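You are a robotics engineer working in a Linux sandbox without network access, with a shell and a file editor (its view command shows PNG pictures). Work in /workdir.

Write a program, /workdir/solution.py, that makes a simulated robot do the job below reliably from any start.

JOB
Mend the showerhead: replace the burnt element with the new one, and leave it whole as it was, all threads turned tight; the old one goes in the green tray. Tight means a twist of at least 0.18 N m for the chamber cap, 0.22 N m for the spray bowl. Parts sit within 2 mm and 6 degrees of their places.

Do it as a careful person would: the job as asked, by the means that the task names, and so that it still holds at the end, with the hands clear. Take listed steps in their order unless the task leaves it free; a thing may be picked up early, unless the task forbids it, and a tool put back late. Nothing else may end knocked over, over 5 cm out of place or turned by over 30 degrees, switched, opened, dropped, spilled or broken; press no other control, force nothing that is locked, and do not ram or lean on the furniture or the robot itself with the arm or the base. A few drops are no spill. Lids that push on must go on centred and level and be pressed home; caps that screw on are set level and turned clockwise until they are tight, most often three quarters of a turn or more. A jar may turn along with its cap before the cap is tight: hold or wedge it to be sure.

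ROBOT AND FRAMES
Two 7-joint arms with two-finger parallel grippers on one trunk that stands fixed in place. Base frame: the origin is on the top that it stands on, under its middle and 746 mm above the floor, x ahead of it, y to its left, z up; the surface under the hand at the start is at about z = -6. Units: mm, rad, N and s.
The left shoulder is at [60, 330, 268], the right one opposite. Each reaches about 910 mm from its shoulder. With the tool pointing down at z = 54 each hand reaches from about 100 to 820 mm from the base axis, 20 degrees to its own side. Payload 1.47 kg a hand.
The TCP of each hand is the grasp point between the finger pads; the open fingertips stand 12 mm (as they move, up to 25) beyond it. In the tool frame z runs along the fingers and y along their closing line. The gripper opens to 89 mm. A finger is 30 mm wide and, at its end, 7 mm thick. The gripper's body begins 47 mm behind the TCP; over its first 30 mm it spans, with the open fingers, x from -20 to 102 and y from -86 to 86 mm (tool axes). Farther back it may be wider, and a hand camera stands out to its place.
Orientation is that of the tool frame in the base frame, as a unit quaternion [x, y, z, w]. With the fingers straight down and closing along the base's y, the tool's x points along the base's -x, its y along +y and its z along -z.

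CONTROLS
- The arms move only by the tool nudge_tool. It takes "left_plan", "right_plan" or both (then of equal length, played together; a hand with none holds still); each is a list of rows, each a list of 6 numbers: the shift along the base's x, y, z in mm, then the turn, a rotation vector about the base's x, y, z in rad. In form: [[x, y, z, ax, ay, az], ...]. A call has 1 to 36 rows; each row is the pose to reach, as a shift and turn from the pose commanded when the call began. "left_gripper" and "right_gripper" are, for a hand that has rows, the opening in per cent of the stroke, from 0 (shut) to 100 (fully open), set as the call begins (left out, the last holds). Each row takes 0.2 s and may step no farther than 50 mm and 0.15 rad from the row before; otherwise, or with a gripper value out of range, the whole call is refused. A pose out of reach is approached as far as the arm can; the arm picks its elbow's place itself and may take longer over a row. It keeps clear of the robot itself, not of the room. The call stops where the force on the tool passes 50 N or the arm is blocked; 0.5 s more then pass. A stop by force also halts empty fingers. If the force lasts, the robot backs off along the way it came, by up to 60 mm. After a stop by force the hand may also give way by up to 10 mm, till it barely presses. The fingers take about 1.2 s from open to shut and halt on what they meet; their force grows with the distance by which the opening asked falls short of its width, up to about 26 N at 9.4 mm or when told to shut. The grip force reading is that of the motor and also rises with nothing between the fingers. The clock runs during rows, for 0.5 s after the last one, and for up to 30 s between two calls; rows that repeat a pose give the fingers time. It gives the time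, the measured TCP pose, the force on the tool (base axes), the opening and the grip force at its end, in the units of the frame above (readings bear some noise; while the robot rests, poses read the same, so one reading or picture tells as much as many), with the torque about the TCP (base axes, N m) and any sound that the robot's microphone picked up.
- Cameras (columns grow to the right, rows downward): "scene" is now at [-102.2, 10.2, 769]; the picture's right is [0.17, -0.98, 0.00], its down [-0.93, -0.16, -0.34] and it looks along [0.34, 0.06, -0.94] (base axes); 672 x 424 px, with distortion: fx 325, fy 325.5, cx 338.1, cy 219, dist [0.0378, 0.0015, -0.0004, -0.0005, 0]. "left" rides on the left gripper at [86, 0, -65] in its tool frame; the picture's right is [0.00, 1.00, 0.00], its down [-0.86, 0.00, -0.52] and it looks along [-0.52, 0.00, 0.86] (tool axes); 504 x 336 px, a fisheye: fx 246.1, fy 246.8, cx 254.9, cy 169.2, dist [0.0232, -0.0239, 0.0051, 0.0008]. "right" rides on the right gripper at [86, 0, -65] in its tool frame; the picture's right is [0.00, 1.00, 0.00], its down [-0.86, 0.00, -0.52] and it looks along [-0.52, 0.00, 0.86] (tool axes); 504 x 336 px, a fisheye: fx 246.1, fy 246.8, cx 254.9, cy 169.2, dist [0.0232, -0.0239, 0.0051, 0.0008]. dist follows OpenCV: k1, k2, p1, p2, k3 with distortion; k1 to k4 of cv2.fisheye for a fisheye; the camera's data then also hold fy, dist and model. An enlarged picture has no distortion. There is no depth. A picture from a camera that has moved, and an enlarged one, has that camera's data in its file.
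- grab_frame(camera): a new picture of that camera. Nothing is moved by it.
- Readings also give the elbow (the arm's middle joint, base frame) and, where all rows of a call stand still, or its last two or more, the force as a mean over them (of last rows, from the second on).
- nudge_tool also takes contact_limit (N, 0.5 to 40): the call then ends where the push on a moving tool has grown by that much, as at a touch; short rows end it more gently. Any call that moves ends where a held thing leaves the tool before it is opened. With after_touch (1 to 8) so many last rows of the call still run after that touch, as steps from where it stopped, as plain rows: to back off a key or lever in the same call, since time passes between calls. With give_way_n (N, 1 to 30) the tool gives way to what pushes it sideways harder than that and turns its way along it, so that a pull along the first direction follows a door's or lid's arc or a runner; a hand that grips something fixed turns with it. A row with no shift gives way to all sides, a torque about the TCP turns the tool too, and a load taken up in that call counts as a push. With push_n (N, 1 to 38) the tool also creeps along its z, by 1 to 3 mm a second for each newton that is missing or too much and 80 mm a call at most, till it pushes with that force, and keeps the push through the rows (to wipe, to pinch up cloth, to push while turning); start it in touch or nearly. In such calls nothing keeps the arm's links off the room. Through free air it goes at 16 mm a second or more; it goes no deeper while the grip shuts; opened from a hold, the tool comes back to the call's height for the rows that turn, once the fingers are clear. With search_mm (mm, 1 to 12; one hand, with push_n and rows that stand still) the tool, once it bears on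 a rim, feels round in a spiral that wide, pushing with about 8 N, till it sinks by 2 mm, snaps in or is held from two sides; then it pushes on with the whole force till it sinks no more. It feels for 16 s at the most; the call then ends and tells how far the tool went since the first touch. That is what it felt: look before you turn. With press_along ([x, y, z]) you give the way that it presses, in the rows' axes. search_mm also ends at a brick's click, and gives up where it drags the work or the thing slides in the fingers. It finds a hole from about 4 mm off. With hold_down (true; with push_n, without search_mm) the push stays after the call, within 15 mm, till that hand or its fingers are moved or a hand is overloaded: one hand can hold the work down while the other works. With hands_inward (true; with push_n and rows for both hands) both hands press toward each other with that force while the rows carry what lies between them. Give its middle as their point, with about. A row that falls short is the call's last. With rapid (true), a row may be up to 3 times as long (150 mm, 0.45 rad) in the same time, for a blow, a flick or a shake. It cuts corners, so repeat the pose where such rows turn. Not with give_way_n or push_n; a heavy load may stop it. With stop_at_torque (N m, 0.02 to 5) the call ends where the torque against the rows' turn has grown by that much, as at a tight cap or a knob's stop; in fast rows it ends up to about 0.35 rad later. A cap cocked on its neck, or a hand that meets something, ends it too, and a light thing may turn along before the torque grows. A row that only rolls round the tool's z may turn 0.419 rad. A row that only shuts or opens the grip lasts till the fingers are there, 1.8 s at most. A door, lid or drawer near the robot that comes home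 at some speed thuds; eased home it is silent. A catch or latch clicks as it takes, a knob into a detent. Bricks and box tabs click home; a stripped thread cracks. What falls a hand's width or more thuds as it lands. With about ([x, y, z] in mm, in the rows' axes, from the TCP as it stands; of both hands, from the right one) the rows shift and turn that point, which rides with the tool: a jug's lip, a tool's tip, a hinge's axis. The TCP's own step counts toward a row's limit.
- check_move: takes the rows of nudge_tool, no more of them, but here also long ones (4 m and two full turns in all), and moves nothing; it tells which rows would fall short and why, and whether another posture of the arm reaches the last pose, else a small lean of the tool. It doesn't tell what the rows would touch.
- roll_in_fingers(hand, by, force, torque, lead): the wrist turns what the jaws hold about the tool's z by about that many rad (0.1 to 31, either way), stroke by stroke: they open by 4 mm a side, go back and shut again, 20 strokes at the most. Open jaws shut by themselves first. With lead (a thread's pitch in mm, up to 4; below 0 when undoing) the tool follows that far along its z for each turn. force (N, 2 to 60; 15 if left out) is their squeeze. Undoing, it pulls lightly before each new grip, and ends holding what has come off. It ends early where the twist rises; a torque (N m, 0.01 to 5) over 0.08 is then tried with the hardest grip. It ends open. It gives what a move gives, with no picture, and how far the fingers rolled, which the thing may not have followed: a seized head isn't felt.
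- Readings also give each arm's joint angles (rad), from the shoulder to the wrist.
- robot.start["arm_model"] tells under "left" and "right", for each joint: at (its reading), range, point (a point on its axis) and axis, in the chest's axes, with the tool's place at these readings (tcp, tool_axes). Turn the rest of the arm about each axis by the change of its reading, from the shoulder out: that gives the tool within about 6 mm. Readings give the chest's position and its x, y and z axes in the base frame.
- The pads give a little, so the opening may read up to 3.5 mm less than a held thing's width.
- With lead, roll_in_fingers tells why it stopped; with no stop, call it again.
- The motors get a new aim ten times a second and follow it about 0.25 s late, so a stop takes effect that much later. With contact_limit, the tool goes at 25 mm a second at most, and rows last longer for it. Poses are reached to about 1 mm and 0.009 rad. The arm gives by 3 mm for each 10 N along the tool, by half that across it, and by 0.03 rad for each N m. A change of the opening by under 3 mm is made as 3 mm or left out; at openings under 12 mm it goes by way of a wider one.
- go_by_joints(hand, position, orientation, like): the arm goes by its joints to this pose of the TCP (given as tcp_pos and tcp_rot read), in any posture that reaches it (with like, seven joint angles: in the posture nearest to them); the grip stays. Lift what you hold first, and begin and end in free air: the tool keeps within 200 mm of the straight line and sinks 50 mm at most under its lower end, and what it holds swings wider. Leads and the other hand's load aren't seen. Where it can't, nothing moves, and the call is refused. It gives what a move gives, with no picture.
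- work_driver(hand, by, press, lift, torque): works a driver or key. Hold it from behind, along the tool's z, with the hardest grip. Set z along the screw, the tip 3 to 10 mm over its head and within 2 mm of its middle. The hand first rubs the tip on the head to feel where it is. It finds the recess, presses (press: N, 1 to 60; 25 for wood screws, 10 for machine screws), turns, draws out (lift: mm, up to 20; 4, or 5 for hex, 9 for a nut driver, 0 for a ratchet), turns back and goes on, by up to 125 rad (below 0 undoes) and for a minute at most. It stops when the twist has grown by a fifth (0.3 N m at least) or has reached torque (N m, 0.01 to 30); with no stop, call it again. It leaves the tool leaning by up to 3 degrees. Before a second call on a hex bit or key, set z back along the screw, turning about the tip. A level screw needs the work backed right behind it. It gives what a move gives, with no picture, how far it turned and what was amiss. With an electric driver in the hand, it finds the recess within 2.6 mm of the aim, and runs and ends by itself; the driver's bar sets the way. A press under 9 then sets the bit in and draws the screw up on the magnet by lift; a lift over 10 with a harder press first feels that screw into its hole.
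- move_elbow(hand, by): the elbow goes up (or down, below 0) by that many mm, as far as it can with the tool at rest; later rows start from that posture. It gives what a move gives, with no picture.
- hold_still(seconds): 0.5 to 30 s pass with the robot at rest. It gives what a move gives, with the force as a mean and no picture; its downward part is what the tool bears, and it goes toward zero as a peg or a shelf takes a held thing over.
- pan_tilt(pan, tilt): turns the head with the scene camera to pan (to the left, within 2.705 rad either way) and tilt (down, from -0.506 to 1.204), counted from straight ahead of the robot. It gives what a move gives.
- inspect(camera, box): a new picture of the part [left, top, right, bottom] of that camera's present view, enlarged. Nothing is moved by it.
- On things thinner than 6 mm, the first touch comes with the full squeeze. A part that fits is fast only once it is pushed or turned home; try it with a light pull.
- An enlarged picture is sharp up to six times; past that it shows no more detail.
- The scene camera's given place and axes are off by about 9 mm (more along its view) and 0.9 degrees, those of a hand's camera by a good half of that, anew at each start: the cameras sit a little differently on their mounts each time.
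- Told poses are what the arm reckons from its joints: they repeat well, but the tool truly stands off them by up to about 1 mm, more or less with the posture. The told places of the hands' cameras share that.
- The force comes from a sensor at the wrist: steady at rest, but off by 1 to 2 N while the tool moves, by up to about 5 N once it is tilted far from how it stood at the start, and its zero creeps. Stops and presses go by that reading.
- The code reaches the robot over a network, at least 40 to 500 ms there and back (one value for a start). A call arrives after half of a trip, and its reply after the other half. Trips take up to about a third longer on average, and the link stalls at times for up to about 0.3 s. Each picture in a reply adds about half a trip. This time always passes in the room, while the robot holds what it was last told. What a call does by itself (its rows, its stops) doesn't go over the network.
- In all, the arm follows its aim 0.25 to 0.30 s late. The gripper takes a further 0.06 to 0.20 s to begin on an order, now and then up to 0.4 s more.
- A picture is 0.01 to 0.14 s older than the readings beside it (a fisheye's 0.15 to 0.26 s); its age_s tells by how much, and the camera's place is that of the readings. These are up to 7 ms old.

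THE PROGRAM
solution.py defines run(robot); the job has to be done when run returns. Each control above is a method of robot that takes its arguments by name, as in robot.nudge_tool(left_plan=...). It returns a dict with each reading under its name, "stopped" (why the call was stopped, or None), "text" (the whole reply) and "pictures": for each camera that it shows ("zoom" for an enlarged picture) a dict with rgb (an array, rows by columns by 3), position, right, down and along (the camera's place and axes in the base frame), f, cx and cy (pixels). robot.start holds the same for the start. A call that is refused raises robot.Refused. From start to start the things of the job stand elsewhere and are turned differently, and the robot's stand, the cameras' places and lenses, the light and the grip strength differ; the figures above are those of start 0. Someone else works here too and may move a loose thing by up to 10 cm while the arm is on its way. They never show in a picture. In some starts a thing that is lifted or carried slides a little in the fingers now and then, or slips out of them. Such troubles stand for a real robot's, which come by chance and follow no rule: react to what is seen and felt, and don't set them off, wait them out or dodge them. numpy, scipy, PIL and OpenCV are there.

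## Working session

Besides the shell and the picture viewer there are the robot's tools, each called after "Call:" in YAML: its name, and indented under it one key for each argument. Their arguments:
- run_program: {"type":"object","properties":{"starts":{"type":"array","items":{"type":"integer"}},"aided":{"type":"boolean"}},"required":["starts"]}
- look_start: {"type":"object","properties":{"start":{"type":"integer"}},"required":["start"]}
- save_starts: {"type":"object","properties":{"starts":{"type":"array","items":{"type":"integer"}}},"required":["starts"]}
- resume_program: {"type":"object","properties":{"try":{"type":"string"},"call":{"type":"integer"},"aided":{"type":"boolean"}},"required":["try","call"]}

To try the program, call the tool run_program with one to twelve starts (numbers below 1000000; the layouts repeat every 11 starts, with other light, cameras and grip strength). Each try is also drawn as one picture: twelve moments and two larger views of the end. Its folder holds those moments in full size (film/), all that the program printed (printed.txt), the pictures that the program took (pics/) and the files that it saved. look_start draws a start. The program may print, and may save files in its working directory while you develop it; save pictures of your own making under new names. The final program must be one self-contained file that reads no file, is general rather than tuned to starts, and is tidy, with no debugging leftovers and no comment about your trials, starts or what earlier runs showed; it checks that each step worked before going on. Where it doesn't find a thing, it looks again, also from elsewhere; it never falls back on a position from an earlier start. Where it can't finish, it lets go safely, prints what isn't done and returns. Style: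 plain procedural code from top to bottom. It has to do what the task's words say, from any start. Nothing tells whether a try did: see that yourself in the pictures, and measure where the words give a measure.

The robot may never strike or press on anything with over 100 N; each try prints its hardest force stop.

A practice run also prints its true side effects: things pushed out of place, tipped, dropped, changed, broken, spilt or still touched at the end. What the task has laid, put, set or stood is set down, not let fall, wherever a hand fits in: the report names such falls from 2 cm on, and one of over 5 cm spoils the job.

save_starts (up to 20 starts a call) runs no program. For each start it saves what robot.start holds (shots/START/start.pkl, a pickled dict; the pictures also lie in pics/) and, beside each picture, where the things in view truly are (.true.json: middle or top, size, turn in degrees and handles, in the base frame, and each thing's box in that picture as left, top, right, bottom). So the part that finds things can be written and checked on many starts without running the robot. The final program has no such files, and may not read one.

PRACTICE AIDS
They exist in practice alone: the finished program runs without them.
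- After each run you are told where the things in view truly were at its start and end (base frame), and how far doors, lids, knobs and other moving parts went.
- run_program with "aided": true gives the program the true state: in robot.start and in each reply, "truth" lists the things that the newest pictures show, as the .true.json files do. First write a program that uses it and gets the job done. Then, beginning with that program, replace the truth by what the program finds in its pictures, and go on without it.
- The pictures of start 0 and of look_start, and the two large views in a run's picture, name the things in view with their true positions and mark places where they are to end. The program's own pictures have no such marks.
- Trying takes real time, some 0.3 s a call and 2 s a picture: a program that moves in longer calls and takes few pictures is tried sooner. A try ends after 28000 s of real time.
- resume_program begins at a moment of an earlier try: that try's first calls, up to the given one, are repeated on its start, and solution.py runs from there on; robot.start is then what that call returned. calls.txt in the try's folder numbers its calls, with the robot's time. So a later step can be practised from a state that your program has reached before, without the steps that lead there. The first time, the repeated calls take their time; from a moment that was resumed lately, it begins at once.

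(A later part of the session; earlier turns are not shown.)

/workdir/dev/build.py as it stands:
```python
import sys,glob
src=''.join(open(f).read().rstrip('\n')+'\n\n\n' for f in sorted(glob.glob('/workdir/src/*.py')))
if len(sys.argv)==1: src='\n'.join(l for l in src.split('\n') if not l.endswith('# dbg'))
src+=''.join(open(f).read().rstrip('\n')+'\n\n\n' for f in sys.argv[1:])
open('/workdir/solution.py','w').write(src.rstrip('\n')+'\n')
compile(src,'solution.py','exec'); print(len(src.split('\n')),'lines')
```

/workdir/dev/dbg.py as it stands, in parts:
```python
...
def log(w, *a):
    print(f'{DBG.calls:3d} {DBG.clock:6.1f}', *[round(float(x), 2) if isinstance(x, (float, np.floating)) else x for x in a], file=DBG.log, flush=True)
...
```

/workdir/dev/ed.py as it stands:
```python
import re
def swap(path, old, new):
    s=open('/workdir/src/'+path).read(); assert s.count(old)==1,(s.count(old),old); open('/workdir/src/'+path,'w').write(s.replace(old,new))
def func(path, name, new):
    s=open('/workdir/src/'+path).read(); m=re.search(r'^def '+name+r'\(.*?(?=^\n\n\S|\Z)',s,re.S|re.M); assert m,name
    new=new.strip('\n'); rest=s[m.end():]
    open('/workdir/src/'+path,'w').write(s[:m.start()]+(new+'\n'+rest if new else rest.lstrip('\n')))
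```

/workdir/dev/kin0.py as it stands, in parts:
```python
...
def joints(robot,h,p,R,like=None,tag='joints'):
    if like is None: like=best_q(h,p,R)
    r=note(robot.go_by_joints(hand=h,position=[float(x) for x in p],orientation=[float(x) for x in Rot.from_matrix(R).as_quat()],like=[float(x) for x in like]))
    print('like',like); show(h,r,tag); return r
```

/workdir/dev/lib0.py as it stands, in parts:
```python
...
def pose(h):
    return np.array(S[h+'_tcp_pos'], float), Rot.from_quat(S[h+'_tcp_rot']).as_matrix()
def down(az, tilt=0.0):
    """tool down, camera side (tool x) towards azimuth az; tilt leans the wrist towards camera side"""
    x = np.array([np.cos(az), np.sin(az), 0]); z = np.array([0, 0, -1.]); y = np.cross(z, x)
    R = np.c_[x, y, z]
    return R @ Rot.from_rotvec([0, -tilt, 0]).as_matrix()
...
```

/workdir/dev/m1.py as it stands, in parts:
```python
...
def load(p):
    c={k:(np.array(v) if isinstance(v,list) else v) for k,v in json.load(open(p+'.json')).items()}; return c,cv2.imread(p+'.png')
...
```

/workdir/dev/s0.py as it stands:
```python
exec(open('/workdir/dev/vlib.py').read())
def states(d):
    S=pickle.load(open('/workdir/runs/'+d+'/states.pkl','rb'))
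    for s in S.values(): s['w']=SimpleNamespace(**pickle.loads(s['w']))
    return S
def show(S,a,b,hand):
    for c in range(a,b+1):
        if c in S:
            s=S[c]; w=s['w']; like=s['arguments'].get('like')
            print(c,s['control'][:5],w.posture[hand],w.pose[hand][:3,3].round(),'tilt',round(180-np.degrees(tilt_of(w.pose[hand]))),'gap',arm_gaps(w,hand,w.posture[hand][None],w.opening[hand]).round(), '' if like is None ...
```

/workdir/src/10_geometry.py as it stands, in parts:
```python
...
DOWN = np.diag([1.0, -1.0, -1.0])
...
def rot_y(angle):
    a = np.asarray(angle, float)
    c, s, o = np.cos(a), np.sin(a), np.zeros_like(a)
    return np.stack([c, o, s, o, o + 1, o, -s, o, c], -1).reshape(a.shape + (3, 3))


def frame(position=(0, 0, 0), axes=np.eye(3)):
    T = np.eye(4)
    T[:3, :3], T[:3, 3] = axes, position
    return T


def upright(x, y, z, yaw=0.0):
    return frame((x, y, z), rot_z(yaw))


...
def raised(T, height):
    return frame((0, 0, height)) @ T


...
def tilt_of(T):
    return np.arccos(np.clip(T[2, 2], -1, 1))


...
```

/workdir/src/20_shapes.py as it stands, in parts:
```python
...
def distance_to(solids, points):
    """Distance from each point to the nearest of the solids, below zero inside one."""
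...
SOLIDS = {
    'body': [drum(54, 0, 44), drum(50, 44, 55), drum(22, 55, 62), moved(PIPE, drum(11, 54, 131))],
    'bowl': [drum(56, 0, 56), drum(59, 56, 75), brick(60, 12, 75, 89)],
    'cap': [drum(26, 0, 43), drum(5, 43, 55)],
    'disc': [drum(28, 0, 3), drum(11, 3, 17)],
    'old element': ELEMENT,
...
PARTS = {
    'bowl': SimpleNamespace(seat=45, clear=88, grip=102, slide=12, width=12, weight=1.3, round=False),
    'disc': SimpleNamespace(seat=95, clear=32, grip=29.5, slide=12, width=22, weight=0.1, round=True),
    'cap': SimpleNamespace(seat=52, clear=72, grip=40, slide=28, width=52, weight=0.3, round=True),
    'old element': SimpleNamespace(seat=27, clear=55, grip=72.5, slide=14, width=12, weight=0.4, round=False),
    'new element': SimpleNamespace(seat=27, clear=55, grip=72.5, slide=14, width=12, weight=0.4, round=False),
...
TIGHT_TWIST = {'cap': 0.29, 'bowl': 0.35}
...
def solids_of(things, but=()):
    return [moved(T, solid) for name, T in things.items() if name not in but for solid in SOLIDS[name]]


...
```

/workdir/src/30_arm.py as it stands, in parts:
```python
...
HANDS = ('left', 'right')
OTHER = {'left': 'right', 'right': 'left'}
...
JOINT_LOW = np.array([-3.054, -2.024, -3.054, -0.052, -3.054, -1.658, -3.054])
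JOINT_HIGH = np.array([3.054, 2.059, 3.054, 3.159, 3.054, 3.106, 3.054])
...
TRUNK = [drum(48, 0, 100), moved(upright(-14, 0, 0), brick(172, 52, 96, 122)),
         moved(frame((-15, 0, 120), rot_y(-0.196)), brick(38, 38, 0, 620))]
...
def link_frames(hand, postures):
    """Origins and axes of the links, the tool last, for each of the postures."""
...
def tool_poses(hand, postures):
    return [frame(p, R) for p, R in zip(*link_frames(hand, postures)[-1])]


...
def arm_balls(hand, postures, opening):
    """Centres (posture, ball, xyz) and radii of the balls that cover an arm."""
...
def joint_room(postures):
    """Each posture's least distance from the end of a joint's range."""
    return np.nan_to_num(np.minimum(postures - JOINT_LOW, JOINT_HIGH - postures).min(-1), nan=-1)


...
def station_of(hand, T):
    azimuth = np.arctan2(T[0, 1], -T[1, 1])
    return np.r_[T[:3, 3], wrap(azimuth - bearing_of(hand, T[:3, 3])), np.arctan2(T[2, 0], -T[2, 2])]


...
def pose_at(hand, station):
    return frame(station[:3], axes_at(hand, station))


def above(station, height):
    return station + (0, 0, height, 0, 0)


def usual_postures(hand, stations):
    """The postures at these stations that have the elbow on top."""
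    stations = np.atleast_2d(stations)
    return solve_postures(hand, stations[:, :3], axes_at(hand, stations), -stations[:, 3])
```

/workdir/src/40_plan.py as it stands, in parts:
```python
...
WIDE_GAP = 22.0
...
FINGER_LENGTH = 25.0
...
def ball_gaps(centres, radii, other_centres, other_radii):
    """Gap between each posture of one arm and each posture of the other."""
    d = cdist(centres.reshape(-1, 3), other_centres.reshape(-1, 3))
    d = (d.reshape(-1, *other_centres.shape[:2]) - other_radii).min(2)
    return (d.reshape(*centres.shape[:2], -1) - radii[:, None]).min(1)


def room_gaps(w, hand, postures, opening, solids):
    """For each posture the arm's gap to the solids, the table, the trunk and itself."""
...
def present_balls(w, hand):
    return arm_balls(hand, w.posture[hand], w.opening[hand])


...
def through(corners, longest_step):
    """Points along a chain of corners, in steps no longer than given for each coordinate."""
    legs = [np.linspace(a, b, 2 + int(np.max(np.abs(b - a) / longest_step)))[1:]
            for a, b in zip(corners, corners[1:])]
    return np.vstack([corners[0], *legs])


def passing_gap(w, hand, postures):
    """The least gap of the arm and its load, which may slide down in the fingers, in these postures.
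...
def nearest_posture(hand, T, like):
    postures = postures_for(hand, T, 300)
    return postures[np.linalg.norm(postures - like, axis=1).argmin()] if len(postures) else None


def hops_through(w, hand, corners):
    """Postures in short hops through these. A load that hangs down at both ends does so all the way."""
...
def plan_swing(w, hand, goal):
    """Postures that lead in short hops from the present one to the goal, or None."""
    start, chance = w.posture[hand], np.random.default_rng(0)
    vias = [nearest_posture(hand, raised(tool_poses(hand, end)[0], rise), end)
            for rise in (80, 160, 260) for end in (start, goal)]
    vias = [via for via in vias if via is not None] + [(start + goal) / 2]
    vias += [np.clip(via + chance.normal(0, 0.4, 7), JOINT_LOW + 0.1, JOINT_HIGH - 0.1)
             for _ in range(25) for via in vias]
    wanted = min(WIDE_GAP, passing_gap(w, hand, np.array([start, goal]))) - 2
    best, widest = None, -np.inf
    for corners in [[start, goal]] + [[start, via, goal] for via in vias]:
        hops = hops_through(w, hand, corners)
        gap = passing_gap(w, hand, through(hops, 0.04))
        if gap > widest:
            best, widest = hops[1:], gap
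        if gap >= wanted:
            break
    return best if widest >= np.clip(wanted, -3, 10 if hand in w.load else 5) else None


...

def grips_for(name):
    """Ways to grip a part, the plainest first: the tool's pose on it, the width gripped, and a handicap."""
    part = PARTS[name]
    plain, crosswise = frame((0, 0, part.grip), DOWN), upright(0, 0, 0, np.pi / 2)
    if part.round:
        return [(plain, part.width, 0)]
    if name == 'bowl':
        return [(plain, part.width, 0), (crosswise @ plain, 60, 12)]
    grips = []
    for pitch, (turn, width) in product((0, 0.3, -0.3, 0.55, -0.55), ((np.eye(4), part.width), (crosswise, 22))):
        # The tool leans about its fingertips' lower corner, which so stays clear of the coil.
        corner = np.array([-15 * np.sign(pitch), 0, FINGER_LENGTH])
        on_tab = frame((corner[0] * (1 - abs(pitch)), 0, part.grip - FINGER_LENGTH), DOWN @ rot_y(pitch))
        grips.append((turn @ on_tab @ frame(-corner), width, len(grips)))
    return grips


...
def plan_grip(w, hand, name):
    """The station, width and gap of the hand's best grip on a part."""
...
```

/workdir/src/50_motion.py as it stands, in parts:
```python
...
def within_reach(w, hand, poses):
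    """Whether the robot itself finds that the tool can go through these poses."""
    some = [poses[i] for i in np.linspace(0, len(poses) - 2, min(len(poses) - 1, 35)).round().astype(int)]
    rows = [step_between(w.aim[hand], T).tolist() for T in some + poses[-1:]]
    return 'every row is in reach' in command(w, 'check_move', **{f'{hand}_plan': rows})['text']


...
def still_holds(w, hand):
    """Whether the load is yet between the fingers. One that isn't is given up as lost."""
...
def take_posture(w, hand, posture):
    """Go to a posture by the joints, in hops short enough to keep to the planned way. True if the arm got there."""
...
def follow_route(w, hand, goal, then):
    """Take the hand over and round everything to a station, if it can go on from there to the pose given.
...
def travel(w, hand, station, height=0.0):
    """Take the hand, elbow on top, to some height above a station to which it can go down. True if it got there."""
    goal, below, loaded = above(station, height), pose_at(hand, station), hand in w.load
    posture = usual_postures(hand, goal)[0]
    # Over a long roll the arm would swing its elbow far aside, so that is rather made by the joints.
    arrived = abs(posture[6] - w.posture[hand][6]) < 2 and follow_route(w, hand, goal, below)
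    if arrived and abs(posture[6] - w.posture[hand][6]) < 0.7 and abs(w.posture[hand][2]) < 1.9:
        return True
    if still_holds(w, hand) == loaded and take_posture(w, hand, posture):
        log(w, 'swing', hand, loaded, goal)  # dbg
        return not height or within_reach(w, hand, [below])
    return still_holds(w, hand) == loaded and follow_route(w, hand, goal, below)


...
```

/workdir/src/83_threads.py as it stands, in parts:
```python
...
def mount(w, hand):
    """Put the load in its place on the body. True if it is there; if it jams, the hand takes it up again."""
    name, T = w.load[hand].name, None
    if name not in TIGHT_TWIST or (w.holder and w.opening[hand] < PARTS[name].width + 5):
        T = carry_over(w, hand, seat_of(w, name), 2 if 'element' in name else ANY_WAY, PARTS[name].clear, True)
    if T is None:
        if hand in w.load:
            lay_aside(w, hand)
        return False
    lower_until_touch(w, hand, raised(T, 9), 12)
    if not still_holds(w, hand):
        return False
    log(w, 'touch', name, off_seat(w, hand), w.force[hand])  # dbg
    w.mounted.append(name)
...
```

```bash
cd /workdir && cat > /tmp/e.py <<'E'
exec(open('/workdir/dev/ed.py').read())
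func('40_plan.py','grips_for','''
def grips_for(name):
    """Ways to grip a part, the plainest first: the tool's pose on it, the width gripped, and a handicap."""
    part, grips = PARTS[name], []
    if part.round:
        return [(frame((0, 0, part.grip), DOWN), part.width, 0)]
    length, width, _ = 2 * SOLIDS[name][-1].half
    for pitch, (turn, width) in product((0, 0.3, -0.3, 0.55, -0.55), ((0, width), (np.pi / 2, length))):
        # The tool leans about its fingertips' lower corner, which so stays clear of what is under the handle.
        corner = np.array([-15 * np.sign(pitch), 0, FINGER_LENGTH])
        on_handle = frame((corner[0] * (1 - abs(pitch)), 0, part.grip - FINGER_LENGTH), DOWN @ rot_y(pitch))
        handicap = len(grips) + 8 * (name == 'bowl' and len(grips) > 0)
        grips.append((upright(0, 0, 0, turn) @ on_handle @ frame(-corner), width, handicap))
    return grips
''')
swap('40_plan.py',"""    vias = [nearest_posture(hand, raised(tool_poses(hand, end)[0], rise), end)
            for rise in (80, 160, 260) for end in (start, goal)]
    vias = [via for via in vias if via is not None] + [(start + goal) / 2]
    vias += [np.clip(via + chance.normal(0, 0.4, 7), JOINT_LOW + 0.1, JOINT_HIGH - 0.1)
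             for _ in range(25) for via in vias]
""","""    ways = [[]]
    for rise in (80, 160, 260):
        ends = [nearest_posture(hand, raised(tool_poses(hand, end)[0], rise), end) for end in (start, goal)]
        ends = [end for end in ends if end is not None]
        ways += [[end] for end in ends] + [ends]
    ways += [[np.mean(vias or [start, goal], 0) + chance.normal(0, 0.4, 7)] for _ in range(20) for vias in ways]
""")
swap('40_plan.py',"""    for corners in [[start, goal]] + [[start, via, goal] for via in vias]:
        hops = hops_through(w, hand, corners)
""","""    for vias in ways:
        hops = hops_through(w, hand, [start, *vias, goal])
""")
swap('50_motion.py',"""    # Over a long roll the arm would swing its elbow far aside, so that is rather made by the joints.
    arrived = abs(posture[6] - w.posture[hand][6]) < 2 and follow_route(w, hand, goal, below)
    if arrived and abs(posture[6] - w.posture[hand][6]) < 0.7 and abs(w.posture[hand][2]) < 1.9:
""","""    # Over a long roll, or with the upper arm twisted, rows would swing the elbow far aside: then go by the joints.
    arrived = (np.abs(posture - w.posture[hand])[[2, 6]] < (1.5, 2)).all() and follow_route(w, hand, goal, below)
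    if arrived and (np.abs(posture - w.posture[hand])[[2, 6]] < (1.9, 0.7)).all():
""")
swap('83_threads.py',"""    name, T = w.load[hand].name, None
    if name not in TIGHT_TWIST or (w.holder and w.opening[hand] < PARTS[name].width + 5):
""","""    name, T = w.load[hand].name, None
    held_squarely = w.opening[hand] < PARTS[name].width + 5 and tilt_of(w.load[hand].in_tool) > np.pi - 0.2
    if name not in TIGHT_TWIST or (w.holder and held_squarely):
""")
E
python3 /tmp/e.py && cat > /tmp/t.py <<'E'
exec(open('/workdir/dev/s0.py').read())
S=states('035_start45'); goal=S[159]['w'].posture['right']
for c in (149,152):
    w=S[c]['w']; t=time.time(); H=plan_swing(w,'right',goal); print(time.time()-t)
    if H is None: continue
    for h,T in zip(H,tool_poses('right',H)): print(h,T[:3,3].round())
    print(max(180-np.degrees(tilt_of(T)) for T in tool_poses('right',through(np.vstack([w.posture['right'],H]),0.04))))
w=S[max(S)]['w']
for h in HANDS: print(plan_grip(w,h,'bowl'))
E
python3 /tmp/t.py
```

```text
0.628840446472168
[-0.47 -0.33  1.38  1.75  0.32  1.46 -0.51] [267.  90. 337.]
[-0.27 -0.57  0.82  1.55  0.44  1.97 -0.2 ] [215. -12. 484.]
[-0.06 -0.82  0.26  1.35  0.35  2.57  0.11] [  53. -199.  585.]
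[ 0.12 -0.69  0.18  1.78  0.13  2.05  0.1 ] [ 239. -222.  505.]
[ 0.29 -0.56  0.1   2.21  0.05  1.49  0.09] [ 345. -202.  348.]
[ 0.46 -0.43  0.01  2.64  0.    0.94  0.07] [ 347. -183.  169.]
2.1784106725248193
1.372875690460205
namespace(station=array([ 457.56, -151.7 ,   99.24,   -0.53,    0.  ]), width=np.float64(60.0), gap=np.float64(-1.8509742199082666), merit=np.float64(-10.850974219908267))
namespace(station=array([ 457.56, -151.7 ,   99.24,   -1.83,    0.  ]), width=np.float64(60.0), gap=np.float64(-1.850974219908366), merit=np.float64(-10.850974219908366))
```

```bash
cd /workdir && cat > /tmp/e.py <<'E'
exec(open('/workdir/dev/ed.py').read())
func('40_plan.py','plan_swing','''
def length_of(hand, hops):
    """How far the tool goes through these postures, with something added for the turning of the joints."""
    steps = np.diff(link_frames(hand, hops)[-1][0], axis=0)
    return np.linalg.norm(steps, axis=1).sum() + 20 * np.abs(np.diff(hops, axis=0)).sum()


def plan_swing(w, hand, goal):
    """Postures that lead in short hops from the present one to the goal, on the shortest roomy way; or None."""
    start, chance, ways = w.posture[hand], np.random.default_rng(0), [[]]
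    for rise in (80, 160, 260):
        ends = [nearest_posture(hand, raised(tool_poses(hand, end)[0], rise), end) for end in (start, goal)]
        ends = [end for end in ends if end is not None]
        ways += [[end] for end in ends] + [ends]
    ways += [[np.mean(vias or [start, goal], 0) + chance.normal(0, spread, 7)]
             for spread in np.linspace(0.1, 0.5, 25) for vias in ways]
    wanted = min(WIDE_GAP, passing_gap(w, hand, np.array([start, goal]))) - 2
    best, widest = None, -np.inf
    ways = [hops_through(w, hand, [start, *vias, goal]) for vias in ways]
    for hops in sorted(ways, key=lambda hops: length_of(hand, hops)):
        gap = passing_gap(w, hand, through(hops, 0.04))
        if gap > widest:
            best, widest = hops[1:], gap
        if gap >= wanted:
            break
    return best if widest >= np.clip(wanted, -3, 10 if hand in w.load else 5) else None
''')
func('50_motion.py','travel','''
def travel(w, hand, station, height=0.0):
    """Take the hand, elbow on top, to some height above a station to which it can go down. True if it got there."""
    goal, below, loaded = above(station, height), pose_at(hand, station), hand in w.load
    here, there = usual_postures(hand, [above(station_of(hand, w.pose[hand]), 15), goal])
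    # With the upper arm twisted, or over a long roll, rows would swing the elbow far aside: then go by the joints.
    if abs(w.posture[hand][2]) > 1.5 and joint_room(here) > 0.2:
        take_posture(w, hand, here)
    arrived = abs(there[6] - w.posture[hand][6]) < 2 and follow_route(w, hand, goal, below)
    if arrived and abs(there[6] - w.posture[hand][6]) < 0.7 and abs(w.posture[hand][2]) < 1.9:
        return True
    if still_holds(w, hand) == loaded and take_posture(w, hand, there):
        log(w, 'swing', hand, loaded, goal)  # dbg
        return not height or within_reach(w, hand, [below])
    return still_holds(w, hand) == loaded and follow_route(w, hand, goal, below)
''')
E
python3 /tmp/e.py && cat > /tmp/t.py <<'E'
exec(open('/workdir/dev/s0.py').read())
S=states('035_start45'); goal=S[159]['w'].posture['right']; hand='right'
for c,g in ((149,None),(149,goal),(152,goal)):
    w=S[c]['w']; t=time.time()
    if g is None: g=usual_postures(hand, above(station_of(hand, w.pose[hand]), 15))[0]
    H=plan_swing(w,'right',g); print(time.time()-t)
    if H is None: continue
    for h,T in zip(H,tool_poses('right',H)): print(h,T[:3,3].round())
for d in ('035_start45','035_start40'):
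    S=states(d); print(d,[(c,round(float(s['w'].pose[h][2,3])),round(180-np.degrees(tilt_of(s['w'].pose[h])))) for c,s in S.items() for h in s['w'].load if s['control']=='go_by_joints'])
E
python3 /tmp/t.py
```

```text
0.11644124984741211
[-0.19 -0.06  1.45  1.95  0.06  1.2  -0.81] [193. 124. 262.]
[ 0.31 -0.03  0.96  1.94  0.03  1.22 -0.8 ] [195. 121. 269.]
[ 0.8  -0.01  0.47  1.93  0.    1.21 -0.78] [198. 124. 267.]
[ 1.3   0.02 -0.01  1.93  0.    1.2  -0.77] [197. 131. 260.]
2.284411668777466
[-0.29 -0.28  1.28  2.    0.28  1.24 -0.56] [265.  77. 264.]
[ 0.1  -0.47  0.62  2.05  0.27  1.49 -0.29] [288. -39. 349.]
[ 0.48 -0.67 -0.03  2.09 -0.02  1.72 -0.02] [ 300. -221.  410.]
[ 0.46 -0.43  0.01  2.64  0.    0.94  0.07] [ 347. -183.  169.]
1.658982753753662
035_start45 [(153, 196, 40), (154, 249, 79), (155, 196, 71), (156, 164, 57), (157, 154, 40), (158, 160, 20), (159, 169, 0)]
035_start40 [(151, 186, 20), (152, 216, 35), (153, 229, 46), (154, 192, 40), (155, 184, 32), (156, 190, 23), (157, 187, 12), (158, 163, 0)]
```

```bash
cd /workdir && cat > dev/plan.py <<'E'
PLAN = {'bowl': ['tip', 'here', 'body', '', '', ''], 'disc': ['tip', 'here', 'body', '', '', '', ''], 'cap': ['tip', 'here', 'body', '', '', '', ''], 'old element': ['tip', 'here', '', '', ''], 'new element': ['tip', 'here', '', '']}
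E
python3 dev/build.py dev/dbg.py dev/plan.py dev/drop.py
```

```text
2229 lines
```

Call:
run_program:
  starts: [0,1,2,3,4,5,6,7,9,10]
  aided: true

```text
start 0: the program ran to its end; ended at 665 s after 354 calls; force stops 0; side effects: none; picture: runs/036_start0/film.png
truly, at the start (base frame, mm): showerhead body middle [184.0, 90.0, 25.0], turned -102.0 degrees; new element middle [287.0, 79.0, 25.0], turned -155.0 degrees; spray bowl middle [176.0, 53.0, 84.0], turned -102.0 degrees; green tray top [107.0, -146.0, -2.0], turned -124.0 degrees; showerhead leaflet middle [458.0, 41.0, 127.0], turned -102.0 degrees; small wooden block middle [236.0, -103.0, 1.0], turned -97.0 degrees; tray middle [107.0, -146.0, 8.0], turned -124.0 degrees
truly, at the end (base frame, mm): showerhead body middle [183.0, 91.0, 25.0], turned -102.0 degrees; new element middle [306.0, 37.0, 9.0], turned -155.0 degrees; baffle disc middle [280.0, -5.0, 3.0], turned -79.0 degrees; chamber cap middle [71.0, 130.0, 22.0], turned -4.0 degrees; spray bowl middle [327.0, -247.0, 39.0], turned 113.0 degrees; burnt element middle [102.0, -141.0, 13.0], turned -108.0 degrees; green tray top [107.0, -140.0, -2.0], turned -126.0 degrees
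DROP disc here [176.  51. 120.] -> [175.0, 53.0, 98.0] 0 152
DROP cap here [177.  55. 130.] -> [175.0, 55.0, 80.0] 0 223
DROP new element here [287.  78.  19.] -> [306.0, 37.0, 9.0] 95 336
Stopped: neither hand has room to take the new element.
Not done: plug in the new element, screw the chamber cap tight, put back the baffle disc, screw the spray bowl tight.
END new [131 -16  15]t95 bowl[ 152 -300   45]t0 old t 95 (22, 21, 136) (178, 53) cpu 97

start 1: the program ran to its end; ended at 628 s after 337 calls; force stops 0; side effects: none; picture: runs/036_start1/film.png
truly, at the start (base frame, mm): showerhead body middle [159.0, 169.0, 29.0], turned -87.0 degrees; new element middle [149.0, -9.0, 29.0], turned -130.0 degrees; spray bowl middle [162.0, 130.0, 87.0], turned -87.0 degrees; green tray top [42.0, -146.0, 2.0], turned -136.0 degrees; showerhead leaflet middle [465.0, 109.0, 130.0], turned -105.0 degrees; small wooden block middle [224.0, -88.0, 5.0], turned -97.0 degrees
truly, at the end (base frame, mm): showerhead body middle [203.0, 169.0, 29.0], turned -101.0 degrees; new element middle [149.0, -9.0, 29.0], turned -130.0 degrees; baffle disc middle [242.0, 12.0, 6.0], turned -112.0 degrees; chamber cap middle [95.0, 104.0, 24.0], turned 22.0 degrees; spray bowl middle [333.0, -198.0, 42.0], turned 113.0 degrees; burnt element middle [195.0, 131.0, 56.0], turned -101.0 degrees; green tray top [42.0, -146.0, 2.0], turned -136.0 degrees
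DROP bowl here [196. 131. 139.] -> [196.0, 131.0, 93.0] 0 151
DROP cap tip [ 30. 166.  58.] -> [93.0, 105.0, 24.0] 151 248
Stopped: the cap can not be turned upright.
Not done: take off the chamber cap, lay the burnt element in the tray, plug in the new element, screw the chamber cap tight, put back the baffle disc, screw the spray bowl tight.
END new [ -47 -140   31]t0 bowl[ 137 -329   44]t0 old t 0 (40, 24, 281) (83, 244) cpu 54

start 2: the program ran to its end; ended at 552 s after 326 calls; force stops 0; side effects: none; picture: runs/036_start2/film.png
truly, at the start (base frame, mm): showerhead body middle [137.0, 131.0, 24.0], turned -102.0 degrees; new element middle [341.0, -84.0, 24.0], turned 23.0 degrees; spray bowl middle [129.0, 94.0, 83.0], turned -102.0 degrees; green tray top [60.0, -163.0, -3.0], turned -120.0 degrees; showerhead leaflet middle [439.0, 200.0, 126.0], turned -97.0 degrees; small wooden block middle [233.0, -58.0, 0.0], turned -92.0 degrees
truly, at the end (base frame, mm): showerhead body middle [170.0, 131.0, 24.0], turned -102.0 degrees; new element middle [341.0, -84.0, 24.0], turned 23.0 degrees; baffle disc middle [254.0, 33.0, 2.0], turned -1.0 degrees; chamber cap middle [195.0, -114.0, 19.0], turned -179.0 degrees; spray bowl middle [283.0, -191.0, 38.0], turned 135.0 degrees; burnt element middle [162.0, 94.0, 51.0], turned -102.0 degrees; green tray top [60.0, -163.0, -3.0], turned -120.0 degrees
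DROP disc body [175. 110. 118.] -> [293.0, 139.0, 2.0] 0 230
DROP cap tip [152.  23.  83.] -> [195.0, -114.0, 19.0] 90 303
Stopped: neither hand has room to take the cap.
Not done: take off the chamber cap, lay the burnt element in the tray, plug in the new element, screw the chamber cap tight, put back the baffle disc, screw the spray bowl tight.
END new [ 179 -177   31]t0 bowl[ 121 -284   45]t0 old t 0 (26, 22, 243) (133, 299) cpu 75

start 3: the program ran to its end; ended at 756 s after 455 calls; force stops 0; side effects: none; picture: runs/036_start3/film.png
truly, at the start (base frame, mm): showerhead body middle [125.0, 134.0, 27.0], turned -89.0 degrees; new element middle [141.0, -9.0, 27.0], turned -161.0 degrees; spray bowl middle [126.0, 96.0, 86.0], turned -89.0 degrees; green tray top [8.0, -147.0, 0.0], turned -94.0 degrees; showerhead leaflet middle [460.0, 124.0, 129.0], turned -100.0 degrees; small wooden block middle [204.0, -76.0, 3.0], turned -96.0 degrees
truly, at the end (base frame, mm): showerhead body middle [169.0, 134.0, 27.0], turned -104.0 degrees; new element middle [141.0, -9.0, 27.0], turned -161.0 degrees; baffle disc middle [265.0, 22.0, 5.0], turned -150.0 degrees; chamber cap middle [160.0, 80.0, 74.0], turned 82.0 degrees; spray bowl middle [340.0, -189.0, 41.0], turned 136.0 degrees; burnt element middle [160.0, 93.0, 56.0], turned -102.0 degrees; green tray top [8.0, -147.0, 0.0], turned -94.0 degrees
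DROP disc here [160.  96. 122.] -> [159.0, 96.0, 100.0] 0 184
DROP cap here [159.  98. 130.] -> [160.0, 80.0, 75.0] 34 242
Stopped: the cap could not be brought to its place.
Not done: take off the chamber cap, lay the burnt element in the tray, plug in the new element, screw the chamber cap tight, put back the baffle disc, screw the spray bowl tight.
END new [ -19 -106   31]t0 bowl[ 180 -286   45]t0 old t 9 (22, 21, 167) (179, 54) cpu 159

start 4: the program ran to its end; ended at 663 s after 377 calls; force stops 0; side effects: none; picture: runs/036_start4/film.png
truly, at the start (base frame, mm): showerhead body middle [223.0, 275.0, 25.0], turned -137.0 degrees; new element middle [370.0, -56.0, 25.0], turned -91.0 degrees; spray bowl middle [194.0, 249.0, 83.0], turned -137.0 degrees; green tray top [139.0, -124.0, -2.0], turned -92.0 degrees; showerhead leaflet middle [484.0, 226.0, 126.0], turned -95.0 degrees; small wooden block middle [246.0, 11.0, 1.0], turned -96.0 degrees; tray middle [139.0, -124.0, 8.0], turned -92.0 degrees
truly, at the end (base frame, mm): showerhead body middle [221.0, 207.0, 25.0], turned -137.0 degrees; new element middle [370.0, -56.0, 25.0], turned -91.0 degrees; baffle disc middle [164.0, 60.0, 2.0], turned -112.0 degrees; chamber cap middle [220.0, 456.0, 20.0], turned 164.0 degrees; spray bowl middle [314.0, -165.0, 38.0], turned 134.0 degrees; burnt element middle [193.0, 181.0, 52.0], turned -137.0 degrees; green tray top [139.0, -124.0, -2.0], turned -92.0 degrees
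DROP bowl here [194. 180. 137.] -> [195.0, 180.0, 90.0] 0 231
DROP cap body [195. 194. 117.] -> [220.0, 456.0, 20.0] 90 320
Stopped: neither hand has room to take the cap.
Not done: take off the chamber cap, lay the burnt element in the tray, plug in the new element, screw the chamber cap tight, put back the baffle disc, screw the spray bowl tight.
END new [ 177 -237   31]t0 bowl[ 121 -346   44]t0 old t 0 (26, 21, 180) (164, 343) cpu 98

start 5: the program ran to its end; ended at 1131 s after 557 calls; force stops 0; side effects: none; picture: runs/036_start5/film.png
truly, at the start (base frame, mm): showerhead body middle [172.0, 202.0, 24.0], turned -88.0 degrees; new element middle [44.0, 118.0, 24.0], turned -129.0 degrees; spray bowl middle [174.0, 164.0, 82.0], turned -88.0 degrees; green tray top [86.0, -144.0, -3.0], turned -62.0 degrees; showerhead leaflet middle [424.0, 138.0, 125.0], turned -78.0 degrees; small wooden block middle [205.0, -11.0, 0.0], turned -96.0 degrees
truly, at the end (base frame, mm): showerhead body middle [171.0, 201.0, 24.0], turned -88.0 degrees; new element middle [92.0, 215.0, 7.0], turned -146.0 degrees; baffle disc middle [294.0, -15.0, 1.0], turned -88.0 degrees; chamber cap middle [144.0, 60.0, 20.0], turned -160.0 degrees; spray bowl middle [278.0, -151.0, 37.0], turned -45.0 degrees; burnt element middle [80.0, -148.0, 11.0], turned -85.0 degrees; green tray top [86.0, -151.0, -3.0], turned -60.0 degrees
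DROP bowl body [149. 154. 125.] -> [142.0, 151.0, 93.0] 32 148
SLID bowl [0.19 0.62 4.91] 2 336.0
DROP cap tip [ 197. -237.   61.] -> [253.0, -321.0, 19.0] 90 250
The cap slipped out of the left hand.
SLIP at [ 269. -344.   90.] now [191.0, -224.0, 20.0] tilt 0 578.7
SLID cap [0.57 0.03 4.53] 0 759.3
DROP old element here [172. 164.  74.] -> [173.0, 164.0, 51.0] 0 435
DROP new element tip [-15. 180.  32.] -> [92.0, 215.0, 7.0] 95 492
Stopped: neither hand has room to take the new element.
Not done: plug in the new element, screw the chamber cap tight, put back the baffle disc, screw the spray bowl tight.
END new [-80  52  14]t95 bowl[ 106 -314   44]t0 old t 95 (9, 24, 393) (100, 530) cpu 181

start 6: the program ran to its end; ended at 757 s after 447 calls; force stops 0; side effects: none; picture: runs/036_start6/film.png
truly, at the start (base frame, mm): showerhead body middle [176.0, 152.0, 27.0], turned -60.0 degrees; new element middle [178.0, 2.0, 27.0], turned 89.0 degrees; spray bowl middle [195.0, 118.0, 85.0], turned -60.0 degrees; green tray top [50.0, -175.0, 0.0], turned -119.0 degrees; showerhead leaflet middle [443.0, -52.0, 128.0], turned -92.0 degrees; small wooden block middle [236.0, -142.0, 3.0], turned -93.0 degrees
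truly, at the end (base frame, mm): showerhead body middle [192.0, 156.0, 27.0], turned -91.0 degrees; new element middle [199.0, 54.0, 10.0], turned -71.0 degrees; baffle disc middle [148.0, -77.0, 4.0], turned 23.0 degrees; chamber cap middle [73.0, 122.0, 23.0], turned 113.0 degrees; spray bowl middle [270.0, -30.0, 40.0], turned 157.0 degrees; burnt element middle [43.0, -172.0, 14.0], turned -81.0 degrees; green tray top [46.0, -169.0, 0.0], turned -122.0 degrees
DROP cap tip [ 236. -233.   64.] -> [301.0, -297.0, 22.0] 90 226
MOVED cap [ 36. -23.] 468.8
HANDED cap ['right'] 292 333
DROP old element here [191. 118.  76.] -> [192.0, 119.0, 54.0] 0 359
DROP new element here [178.   2.  20.] -> [199.0, 54.0, 10.0] 95 431
Stopped: neither hand has room to take the new element.
Not done: plug in the new element, screw the chamber cap tight, put back the baffle disc, screw the spray bowl tight.
END new [  8 -64  14]t95 bowl[  79 -148   44]t0 old t 95 (16, 22, 289) (101, 400) cpu 103

start 7: the program ran to its end; ended at 363 s after 208 calls; force stops 0; side effects: none; picture: runs/036_start7/film.png
truly, at the start (base frame, mm): showerhead body middle [165.0, 142.0, 30.0], turned -52.0 degrees; new element middle [104.0, -15.0, 30.0], turned 155.0 degrees; spray bowl middle [189.0, 111.0, 89.0], turned -52.0 degrees; green tray top [74.0, -152.0, 3.0], turned -104.0 degrees; showerhead leaflet middle [388.0, 128.0, 132.0], turned -88.0 degrees; small wooden block middle [213.0, -25.0, 6.0], turned -88.0 degrees
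truly, at the end (base frame, mm): showerhead body middle [173.0, 97.0, 30.0], turned -22.0 degrees; new element middle [104.0, -15.0, 30.0], turned 155.0 degrees; baffle disc middle [208.0, 82.0, 103.0], turned -22.0 degrees; chamber cap middle [208.0, 82.0, 79.0], turned -22.0 degrees; spray bowl middle [311.0, -194.0, 44.0], turned -105.0 degrees; green tray top [74.0, -152.0, 3.0], turned -104.0 degrees
DROP bowl tip [ 251. -159.  322.] -> [311.0, -194.0, 44.0] 180 159
MOVED bowl [ -9. 205.] 356.3
Stopped: neither hand has room to take the bowl.
Not done: take off the spray bowl, take off the baffle disc, take off the chamber cap, lay the burnt element in the tray, plug in the new element, screw the chamber cap tight, put back the baffle disc, screw the spray bowl tight.
END new [-105  -98   31]t0 bowl[ 102 -277   45]t180 old t None (53, 24, 156) (112, 155) cpu 64

start 9: the program ran to its end; ended at 870 s after 456 calls; force stops 0; side effects: none; picture: runs/036_start9/film.png
truly, at the start (base frame, mm): showerhead body middle [122.0, -173.0, 26.0], turned -91.0 degrees; new element middle [229.0, -469.0, 26.0], turned 48.0 degrees; spray bowl middle [121.0, -211.0, 84.0], turned -91.0 degrees; green tray top [90.0, -531.0, -1.0], turned -89.0 degrees; showerhead leaflet middle [433.0, -107.0, 127.0], turned -78.0 degrees
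truly, at the end (base frame, mm): showerhead body middle [191.0, -139.0, 26.0], turned -107.0 degrees; new element middle [229.0, -469.0, 26.0], turned 48.0 degrees; baffle disc middle [180.0, -176.0, 98.0], turned -107.0 degrees; chamber cap middle [180.0, -176.0, 74.0], turned -107.0 degrees; spray bowl middle [338.0, -399.0, 39.0], turned -151.0 degrees; green tray top [90.0, -531.0, -1.0], turned -89.0 degrees; small wooden block middle [209.0, -362.0, 2.0], turned -94.0 degrees
LEANT 234 go_by_joints the right forearm leant on something, up to 7 N
DROP bowl tip [ 308. -351.  318.] -> [339.0, -406.0, 39.0] 163 245
Stopped: the bowl can not be turned upright.
Not done: take off the spray bowl, take off the baffle disc, take off the chamber cap, lay the burnt element in the tray, plug in the new element, screw the chamber cap tight, put back the baffle disc, screw the spray bowl tight.
END new [  49 -293   31]t0 bowl[ 158 -223   44]t163 old t None (15, 15, 439) (11, 233) cpu 207

start 10: the program ran to its end; ended at 528 s after 266 calls; force stops 0; side effects: none; picture: runs/036_start10/film.png
truly, at the start (base frame, mm): showerhead body middle [147.0, -132.0, 24.0], turned 90.0 degrees; new element middle [140.0, 18.0, 24.0], turned 32.0 degrees; spray bowl middle [147.0, -93.0, 82.0], turned 90.0 degrees; green tray top [193.0, 136.0, -3.0], turned 55.0 degrees
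truly, at the end (base frame, mm): showerhead body middle [157.0, -130.0, 24.0], turned 104.0 degrees; new element middle [140.0, 18.0, 24.0], turned 32.0 degrees; baffle disc middle [208.0, -2.0, 1.0], turned -158.0 degrees; chamber cap middle [113.0, -210.0, 19.0], turned -124.0 degrees; spray bowl middle [-154.0, 177.0, 37.0], turned -68.0 degrees; burnt element middle [147.0, -92.0, 51.0], turned 104.0 degrees; green tray top [193.0, 136.0, -3.0], turned 55.0 degrees
could not drop bowl
DROP cap tip [  -8. -157.   53.] -> [122.0, -200.0, 19.0] 90 244
Stopped: neither hand has room to take the cap.
Not done: take off the chamber cap, lay the burnt element in the tray, plug in the new element, screw the chamber cap tight, put back the baffle disc, screw the spray bowl tight.
END new [ -8 111  31]t0 bowl[-302  270   44]t0 old t 0 (25, 21, 180) (180, 85) cpu 52
```

```bash
cd /workdir && cat >> dev/s0.py <<'E'
def why(w,hand,st,opening,skip=()):
    q=usual_postures(hand,np.array([above(np.array(st,float),h) for h in (0,30,60)])); c,r=arm_balls(hand,np.nan_to_num(q),opening)
    out={}
    for n,sol in [(n,solids_of({n:T})) for n,T in w.things.items() if n not in skip]+[('trunk',TRUNK),('unk',w.unknown)]:
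        g=(distance_to(sol,c)-r).min(0); out[n]=(round(float(g.min())),int(g.argmin())) if sol else (99,0)
    out['self']=(float(room_gaps(w,hand,q,opening,[]).min().round()),); out['other']=(round(float(ball_gaps(c,r,*present_balls(w,OTHER[hand])).min())),)
    print('  ',hand,np.array(st).round(2),q[0],{k:v for k,v in out.items() if v[0]<8})
E
cat > /tmp/t.py <<'E'
exec(open('/workdir/dev/s0.py').read())
for n,name in ((0,'new element'),(2,'cap'),(4,'cap'),(5,'new element'),(6,'new element'),(7,'bowl'),(10,'cap')):
    S=states(f'036_start{n}'); w=S[max(S)]['w']; T=w.things[name]; print(n,name,T[:3,3],T[:3,2],w.lost)
    for h in HANDS:
        g=plan_grip(w,h,name); why(w,h,g.station,g.width+20,[name])
E
python3 /tmp/t.py; for n in 1 3 7 9; do echo == $n; grep -vE "settle|best fit| spot " runs/036_start$n/log.txt | tac | sed '/DROP/q' | tac | cut -c1-150 | head -28; done
```

```text
0 new element [395.93  39.52  -6.05] [-0.98  0.12  0.12] {}
   left [365.4   43.37  21.58  -2.51   0.  ] [-0.75  0.24  0.    2.44  0.    0.46  2.51] {'leaflet': (-10, 22)}
   right [365.4   43.37  21.58   2.13   0.  ] [ 0.89  0.39  0.    2.2   0.    0.55 -2.13] {'leaflet': (-10, 25)}
2 cap [ 194.68 -142.69   20.02] [-0.01  1.   -0.02] {}
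   left [ 194.63 -139.69   32.95   -0.26    0.  ] [-1.29  0.38  0.    2.17  0.    0.59  0.26] {'bowl': (-10, 24)}
   right [ 194.63 -139.69   32.95   -2.51    0.  ] [ 0.96 -0.36 -0.    3.08  0.    0.42  2.51] {'bowl': (-10, 27)}
4 cap [ 94.96 345.83  10.79] [ 0.24 -0.17  0.96] {}
   left [104.67 339.18  49.02   0.73  -0.01] [  nan   nan   nan   nan   nan   nan -0.73] {'self': (-inf,)}
   right [104.67 339.18  49.02  -1.76  -0.28] [ 1.07  0.96  0.54  1.29 -0.19  0.95  1.76] {'self': (-21.0,), 'other': (-46,)}
5 new element [ 72.95 243.54   1.32] [ 0.55 -0.83 -0.13] {}
   left [ 89.87 217.87  19.22  -2.82   0.  ] [ nan  nan  nan  nan  nan  nan 2.82] {'self': (-inf,)}
   right [ 89.87 217.87  19.22   0.64   0.  ] [ 1.52  0.56  0.    1.92  0.    0.66 -0.64] {'self': (-32.0,), 'other': (-63,)}
6 new element [171.14  43.47  21.14] [ 0.93  0.35 -0.08] {}
   left [200.04  54.41  31.67  -1.68   0.  ] [-1.1  -0.08 -0.    2.82  0.    0.4   1.68] {'bowl': (-10, 24), 'body': (-28, 25)}
   right [200.04  54.41  31.67   2.28   0.  ] [ 1.22  0.19  0.    2.47  0.    0.48 -2.28] {'bowl': (-10, 27), 'body': (-28, 22)}
7 bowl [302.39  10.69  53.47] [ 0.99  0.04 -0.12] {}
   left [339.12  12.15 112.2   -0.68   0.  ] [-0.85  0.02  0.    2.38  0.    0.74  0.68] {'leaflet': (-23, 24)}
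   right [339.12  12.15 112.2   -2.42   0.  ] [0.89 0.08 0.   2.31 0.   0.75 2.42] {'leaflet': (-23, 27)}
10 cap [ 143.52 -216.32   18.1 ] [-0.81  0.59  0.  ] {}
   left [ 141.1  -214.55   31.11    0.79    0.  ] [-1.42  0.54  0.    1.91  0.    0.69 -0.79] {'body': (-14, 22), 'other': (-31,)}
   right [ 141.1  -214.55   31.11   -1.59    0.  ] [ 0.96 -1.21 -0.    3.42  0.    0.93  1.59] {'body': (-14, 25), 'self': (-inf,)}
== 1
248  464.5 DROP cap tip
252  473.2 travel right 14 [110.03  30.46 202.03   0.52   0.35] True
259  485.6 swing right False [110.03  30.46 202.03   0.52   0.35]
261  485.6 SEEN cap [0. 0. 0.] ASTRAY err [ 0.36  0.84 -4.98] tilt 150.22 151
275  516.3 travel left 31 [ 321.17 -169.64  280.22   -0.12    0.2 ] True
276  516.3 SEEN bowl [-1.35  1.67 -8.82] err [ -1.26   0.83 -10.92] -0.1 tilt 0
278  522.6 swing left False [ 350.77 -204.43  205.9    -2.48    0.  ]
279  522.6 SEEN bowl [ 7.22 -1.67 -7.63] err [ 5.96 -0.84 -9.74] -0.1 tilt 0
281  529.8 travel left 20 [ 340.1  -134.14  188.66   -0.58    0.4 ] True
282  529.8 SEEN bowl [-6.68  1.44 -9.56] err [ -0.72   0.6  -11.66] -0.1 tilt 0
284  535.3 travel left 15 [ 345.89 -204.74  206.64    0.65   -0.3 ] True
285  535.3 SEEN bowl [-5.3   0.92 -6.08] err [-6.02  1.52 -8.19] -0.1 tilt 0
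287  540.7 travel left 14 [ 313.18 -211.47  205.9     1.91    0.  ] True
288  540.7 SEEN bowl [ 3.84 -6.39 -7.84] err [-2.18 -4.87 -9.94] -0.1 tilt 0
288  540.7 calibrated left 5 [  -1.     -3.06  -10.26   -0.63   -0.12    0.19  333.71 -198.48   -3.99   22.59] 2.05
288  540.7 SEEN bowl [2.88 4.39 0.  ] err [ 0.71 -0.48 -1.99] -0.3 tilt 0
291  548.3 travel left 17 [ 87.44  95.22 113.41   2.52   0.  ] True
292  548.3 SEEN cap [-0.7  -2.36  1.12] ASTRAY err [-0.58 -1.12 -3.6 ] tilt 149.66 151
306  573.5 offered [-1.13  0.2  -0.27  2.59  2.76  2.34 -2.74] [ 240.38 -110.19  440.3 ]
310  581.8 travel right 25 [ 240.5  -110.15  540.3     0.16   -0.  ] True
325  606.7 travel left 33 [ 86.8   92.5  114.7    2.52   0.01] True
329  615.3      > nudge_tool stopped in row 11 (left hand): touch
337  627.2 body [203.0, 169.0, 29.0] -101.0 0 [-2.0, 60.0]
337  627.2 new element [149.0, -9.0, 29.0] -130.0 0 [-2.0, 60.0]
337  627.2 bowl [333.0, -198.0, 42.0] 113.0 0 [-2.0, 87.0]
337  627.2 leaflet [465.0, 109.0, 130.0] -105.0 0 [-2.0, 263.0]
337  627.2 block [224.0, -88.0, 5.0] -97.0 0 [-2.0, 12.0]
337  627.2 tray [42.0, -146.0, 2.0] -136.0 0 [-2.0, 26.0]
== 3
242  398.7 DROP cap here
254  424.0 travel right 31 [147.86  25.11 231.02  -0.16   0.35] True
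257  427.8 swing right False [147.86  25.11 231.02  -0.16   0.35]
260  427.8 SEEN cap [0. 0. 0.] ASTRAY err [  7.06  -9.47 -36.33] tilt 16.61 34
263  434.1 travel right 10 [163.49  70.71 109.65  -0.11   0.09] True
269  441.6 travel right 11 [151.17  61.61 267.82  -0.17   0.35] True
271  441.6 SEEN cap [-14.37  21.8    9.6 ] ASTRAY err [  0.11  12.77 -25.6 ] tilt 1.95 34
274  447.9 travel right 12 [159.91  93.15 120.89  -0.12  -0.02] True
279  456.0 travel right 10 [133.37   3.26 212.93  -0.18   0.35] True
282  456.0 SEEN cap [  9.35 -16.37  31.96] ASTRAY err [ 22.97   1.95 -44.46] tilt 148.07 34
294  480.0 travel left 30 [ 328.03 -159.8   279.56   -0.14    0.2 ] True
295  480.0 SEEN bowl [-0.51  1.06  0.92] err [-0.8   1.17 -0.16] -0.4 tilt 0
297  485.2 swing left False [ 359.4  -187.54  205.23   -2.12    0.  ]
298  485.2 SEEN bowl [1.65 0.32 1.63] err [0.85 1.49 0.55] -0.6 tilt 0
300  490.0 travel left 14 [ 366.7  -128.23  188.02   -1.01    0.4 ] True
301  490.0 SEEN bowl [ 0.38 -0.25  0.6 ] err [ 1.23  1.24 -0.48] -0.4 tilt 0
303  495.2 swing left False [ 355.16 -194.99  205.91    0.63   -0.3 ]
304  495.2 SEEN bowl [-1.18 -1.08  1.33] err [0.05 0.16 0.25] -0.2 tilt 0
306  500.1 travel left 14 [ 326.21 -203.55  205.23    1.89    0.  ] True
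307  500.1 SEEN bowl [ 0.81 -0.53  0.65] err [ 0.86 -0.37 -0.43] -0.4 tilt 0
307  500.1 calibrated left 5 [   0.66   -1.46    0.51   -0.09   -0.19   -0.25  340.64 -188.39   -5.07 -133.57] 2.14
307  500.1 SEEN bowl [-0.22  0.98  0.  ] err [ 0.64  0.61 -1.07] -0.3 tilt 0
310  506.6 travel left 16 [171.32  76.27 123.33   1.61   0.  ] True
315  516.6 travel left 24 [310. 500. 400.   0.   0.] True
319  521.7 swing left False [310. 500. 400.   0.   0.]
324  538.3 travel right 26 [159.69  26.27 381.55  -0.13   0.35] True
328  547.5 travel right 7 [137.09  15.08 265.64  -0.18   0.35] True
331  551.3 swing right False [137.09  15.08 265.64  -0.18   0.35]
== 7
159  266.6 DROP bowl tip
166  282.7 travel right 19 [ 258.33 -219.08  237.06   -0.12    0.35] True
168  282.7 SEEN bowl [0. 0. 0.] ASTRAY err [ 0.12  0.52 -2.65] tilt 179.34 180
184  313.2 travel left 34 [ 270.32 -227.32  153.85    0.32    0.  ] True
198  344.9 travel right 14 [ 255.22 -216.4   383.71   -0.14    0.35] True
203  356.3 travel right 13 [295.72 -45.   269.16  -0.1    0.35] True
205  356.3 SEEN bowl [ -9.05 204.56 -32.38] ASTRAY err [ 35.56 206.45   4.34] tilt 96.62 180
208  362.9 body [173.0, 97.0, 30.0] -22.0 0 [-1.0, 61.0]
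208  362.9 new element [104.0, -15.0, 30.0] 155.0 0 [-1.0, 61.0]
208  362.9 bowl [311.0, -194.0, 44.0] -105.0 180 [-1.0, 89.0]
208  362.9 leaflet [388.0, 128.0, 132.0] -88.0 0 [-1.0, 265.0]
208  362.9 block [213.0, -25.0, 6.0] -88.0 0 [-1.0, 13.0]
208  362.9 tray [74.0, -152.0, 3.0] -104.0 0 [-1.0, 27.0]
208  362.9 disc [208.0, 82.0, 103.0] -22.0 0 [94.0, 111.0]
208  362.9 cap [208.0, 82.0, 79.0] -22.0 0 [51.0, 106.0]
== 9
245  427.7 DROP bowl tip
252  444.0 travel right 12 [ 292.96 -382.29  245.75   -0.21    0.35] True
254  444.0 SEEN bowl [0. 0. 0.] ASTRAY err [-0.02  0.68 -7.8 ] tilt 158.76 163
265  469.8 travel right 21 [ 379.63 -442.22  141.02    0.91    0.  ] True
270  481.0 travel right 17 [ 283.84 -380.99  253.07   -0.21    0.35] True
272  481.0 SEEN bowl [-2.6  -2.47  6.23] ASTRAY err [-0.32  0.09 -2.6 ] tilt 162.79 163
277  494.0 travel right 21 [ 376.09 -445.22  147.13    0.89    0.  ] True
282  505.2 travel right 16 [ 283.46 -380.84  252.69   -0.21    0.35] True
284  505.2 SEEN bowl [ 0.39 -0.05 -2.06] ASTRAY err [-0.05 -0.01 -4.62] tilt 162.62 163
289  517.8 travel right 21 [ 376.42 -445.31  145.08    0.89    0.  ] True
299  539.0 travel right 12 [ 292.86 -382.28  245.89   -0.21    0.35] True
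305  551.9 travel right 17 [ 324.08 -462.66  245.89    1.64    0.35] True
307  551.9 SEEN bowl [ 2.87  2.85 -4.48] ASTRAY err [ 0.16  1.27 -8.  ] tilt 158.38 163
312  565.4 travel right 21 [ 378.91 -442.68  140.72    0.88    0.  ] True
317  576.8 travel right 16 [ 283.48 -381.14  252.36   -0.21    0.35] True
319  576.8 SEEN bowl [-3.15 -2.64  7.07] ASTRAY err [-0.19  0.25 -2.07] tilt 162.81 163
324  589.7 travel right 21 [ 376.27 -445.02  147.67    0.89    0.  ] True
334  613.6 travel right 12 [ 292.16 -381.66  247.25   -0.21    0.35] True
340  627.3 travel right 17 [ 323.38 -462.03  247.25    1.63    0.35] True
342  627.3 SEEN bowl [ 0.03  0.2  -0.88] ASTRAY err [-0.41  0.68 -2.91] tilt 162.68 163
347  641.1 travel right 21 [ 375.14 -445.46  146.8     0.87    0.  ] True
352  652.8 travel right 15 [ 282.85 -381.54  250.06   -0.21    0.35] True
358  666.9 travel right 17 [ 314.06 -461.92  250.06    1.65    0.35] True
360  666.9 SEEN bowl [-0.02 -0.31  0.22] ASTRAY err [-0.45  0.41 -2.69] tilt 162.67 163
365  680.5 travel right 21 [ 374.96 -445.86  147.02    0.87    0.  ] True
370  692.1 travel right 16 [ 283.61 -381.01  252.85   -0.21    0.35] True
372  692.1 SEEN bowl [ 0.01  0.14 -0.01] ASTRAY err [-0.31  0.19 -2.67] tilt 162.57 163
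377  705.2 travel right 21 [ 376.29 -444.99  147.01    0.89    0.  ] True
```

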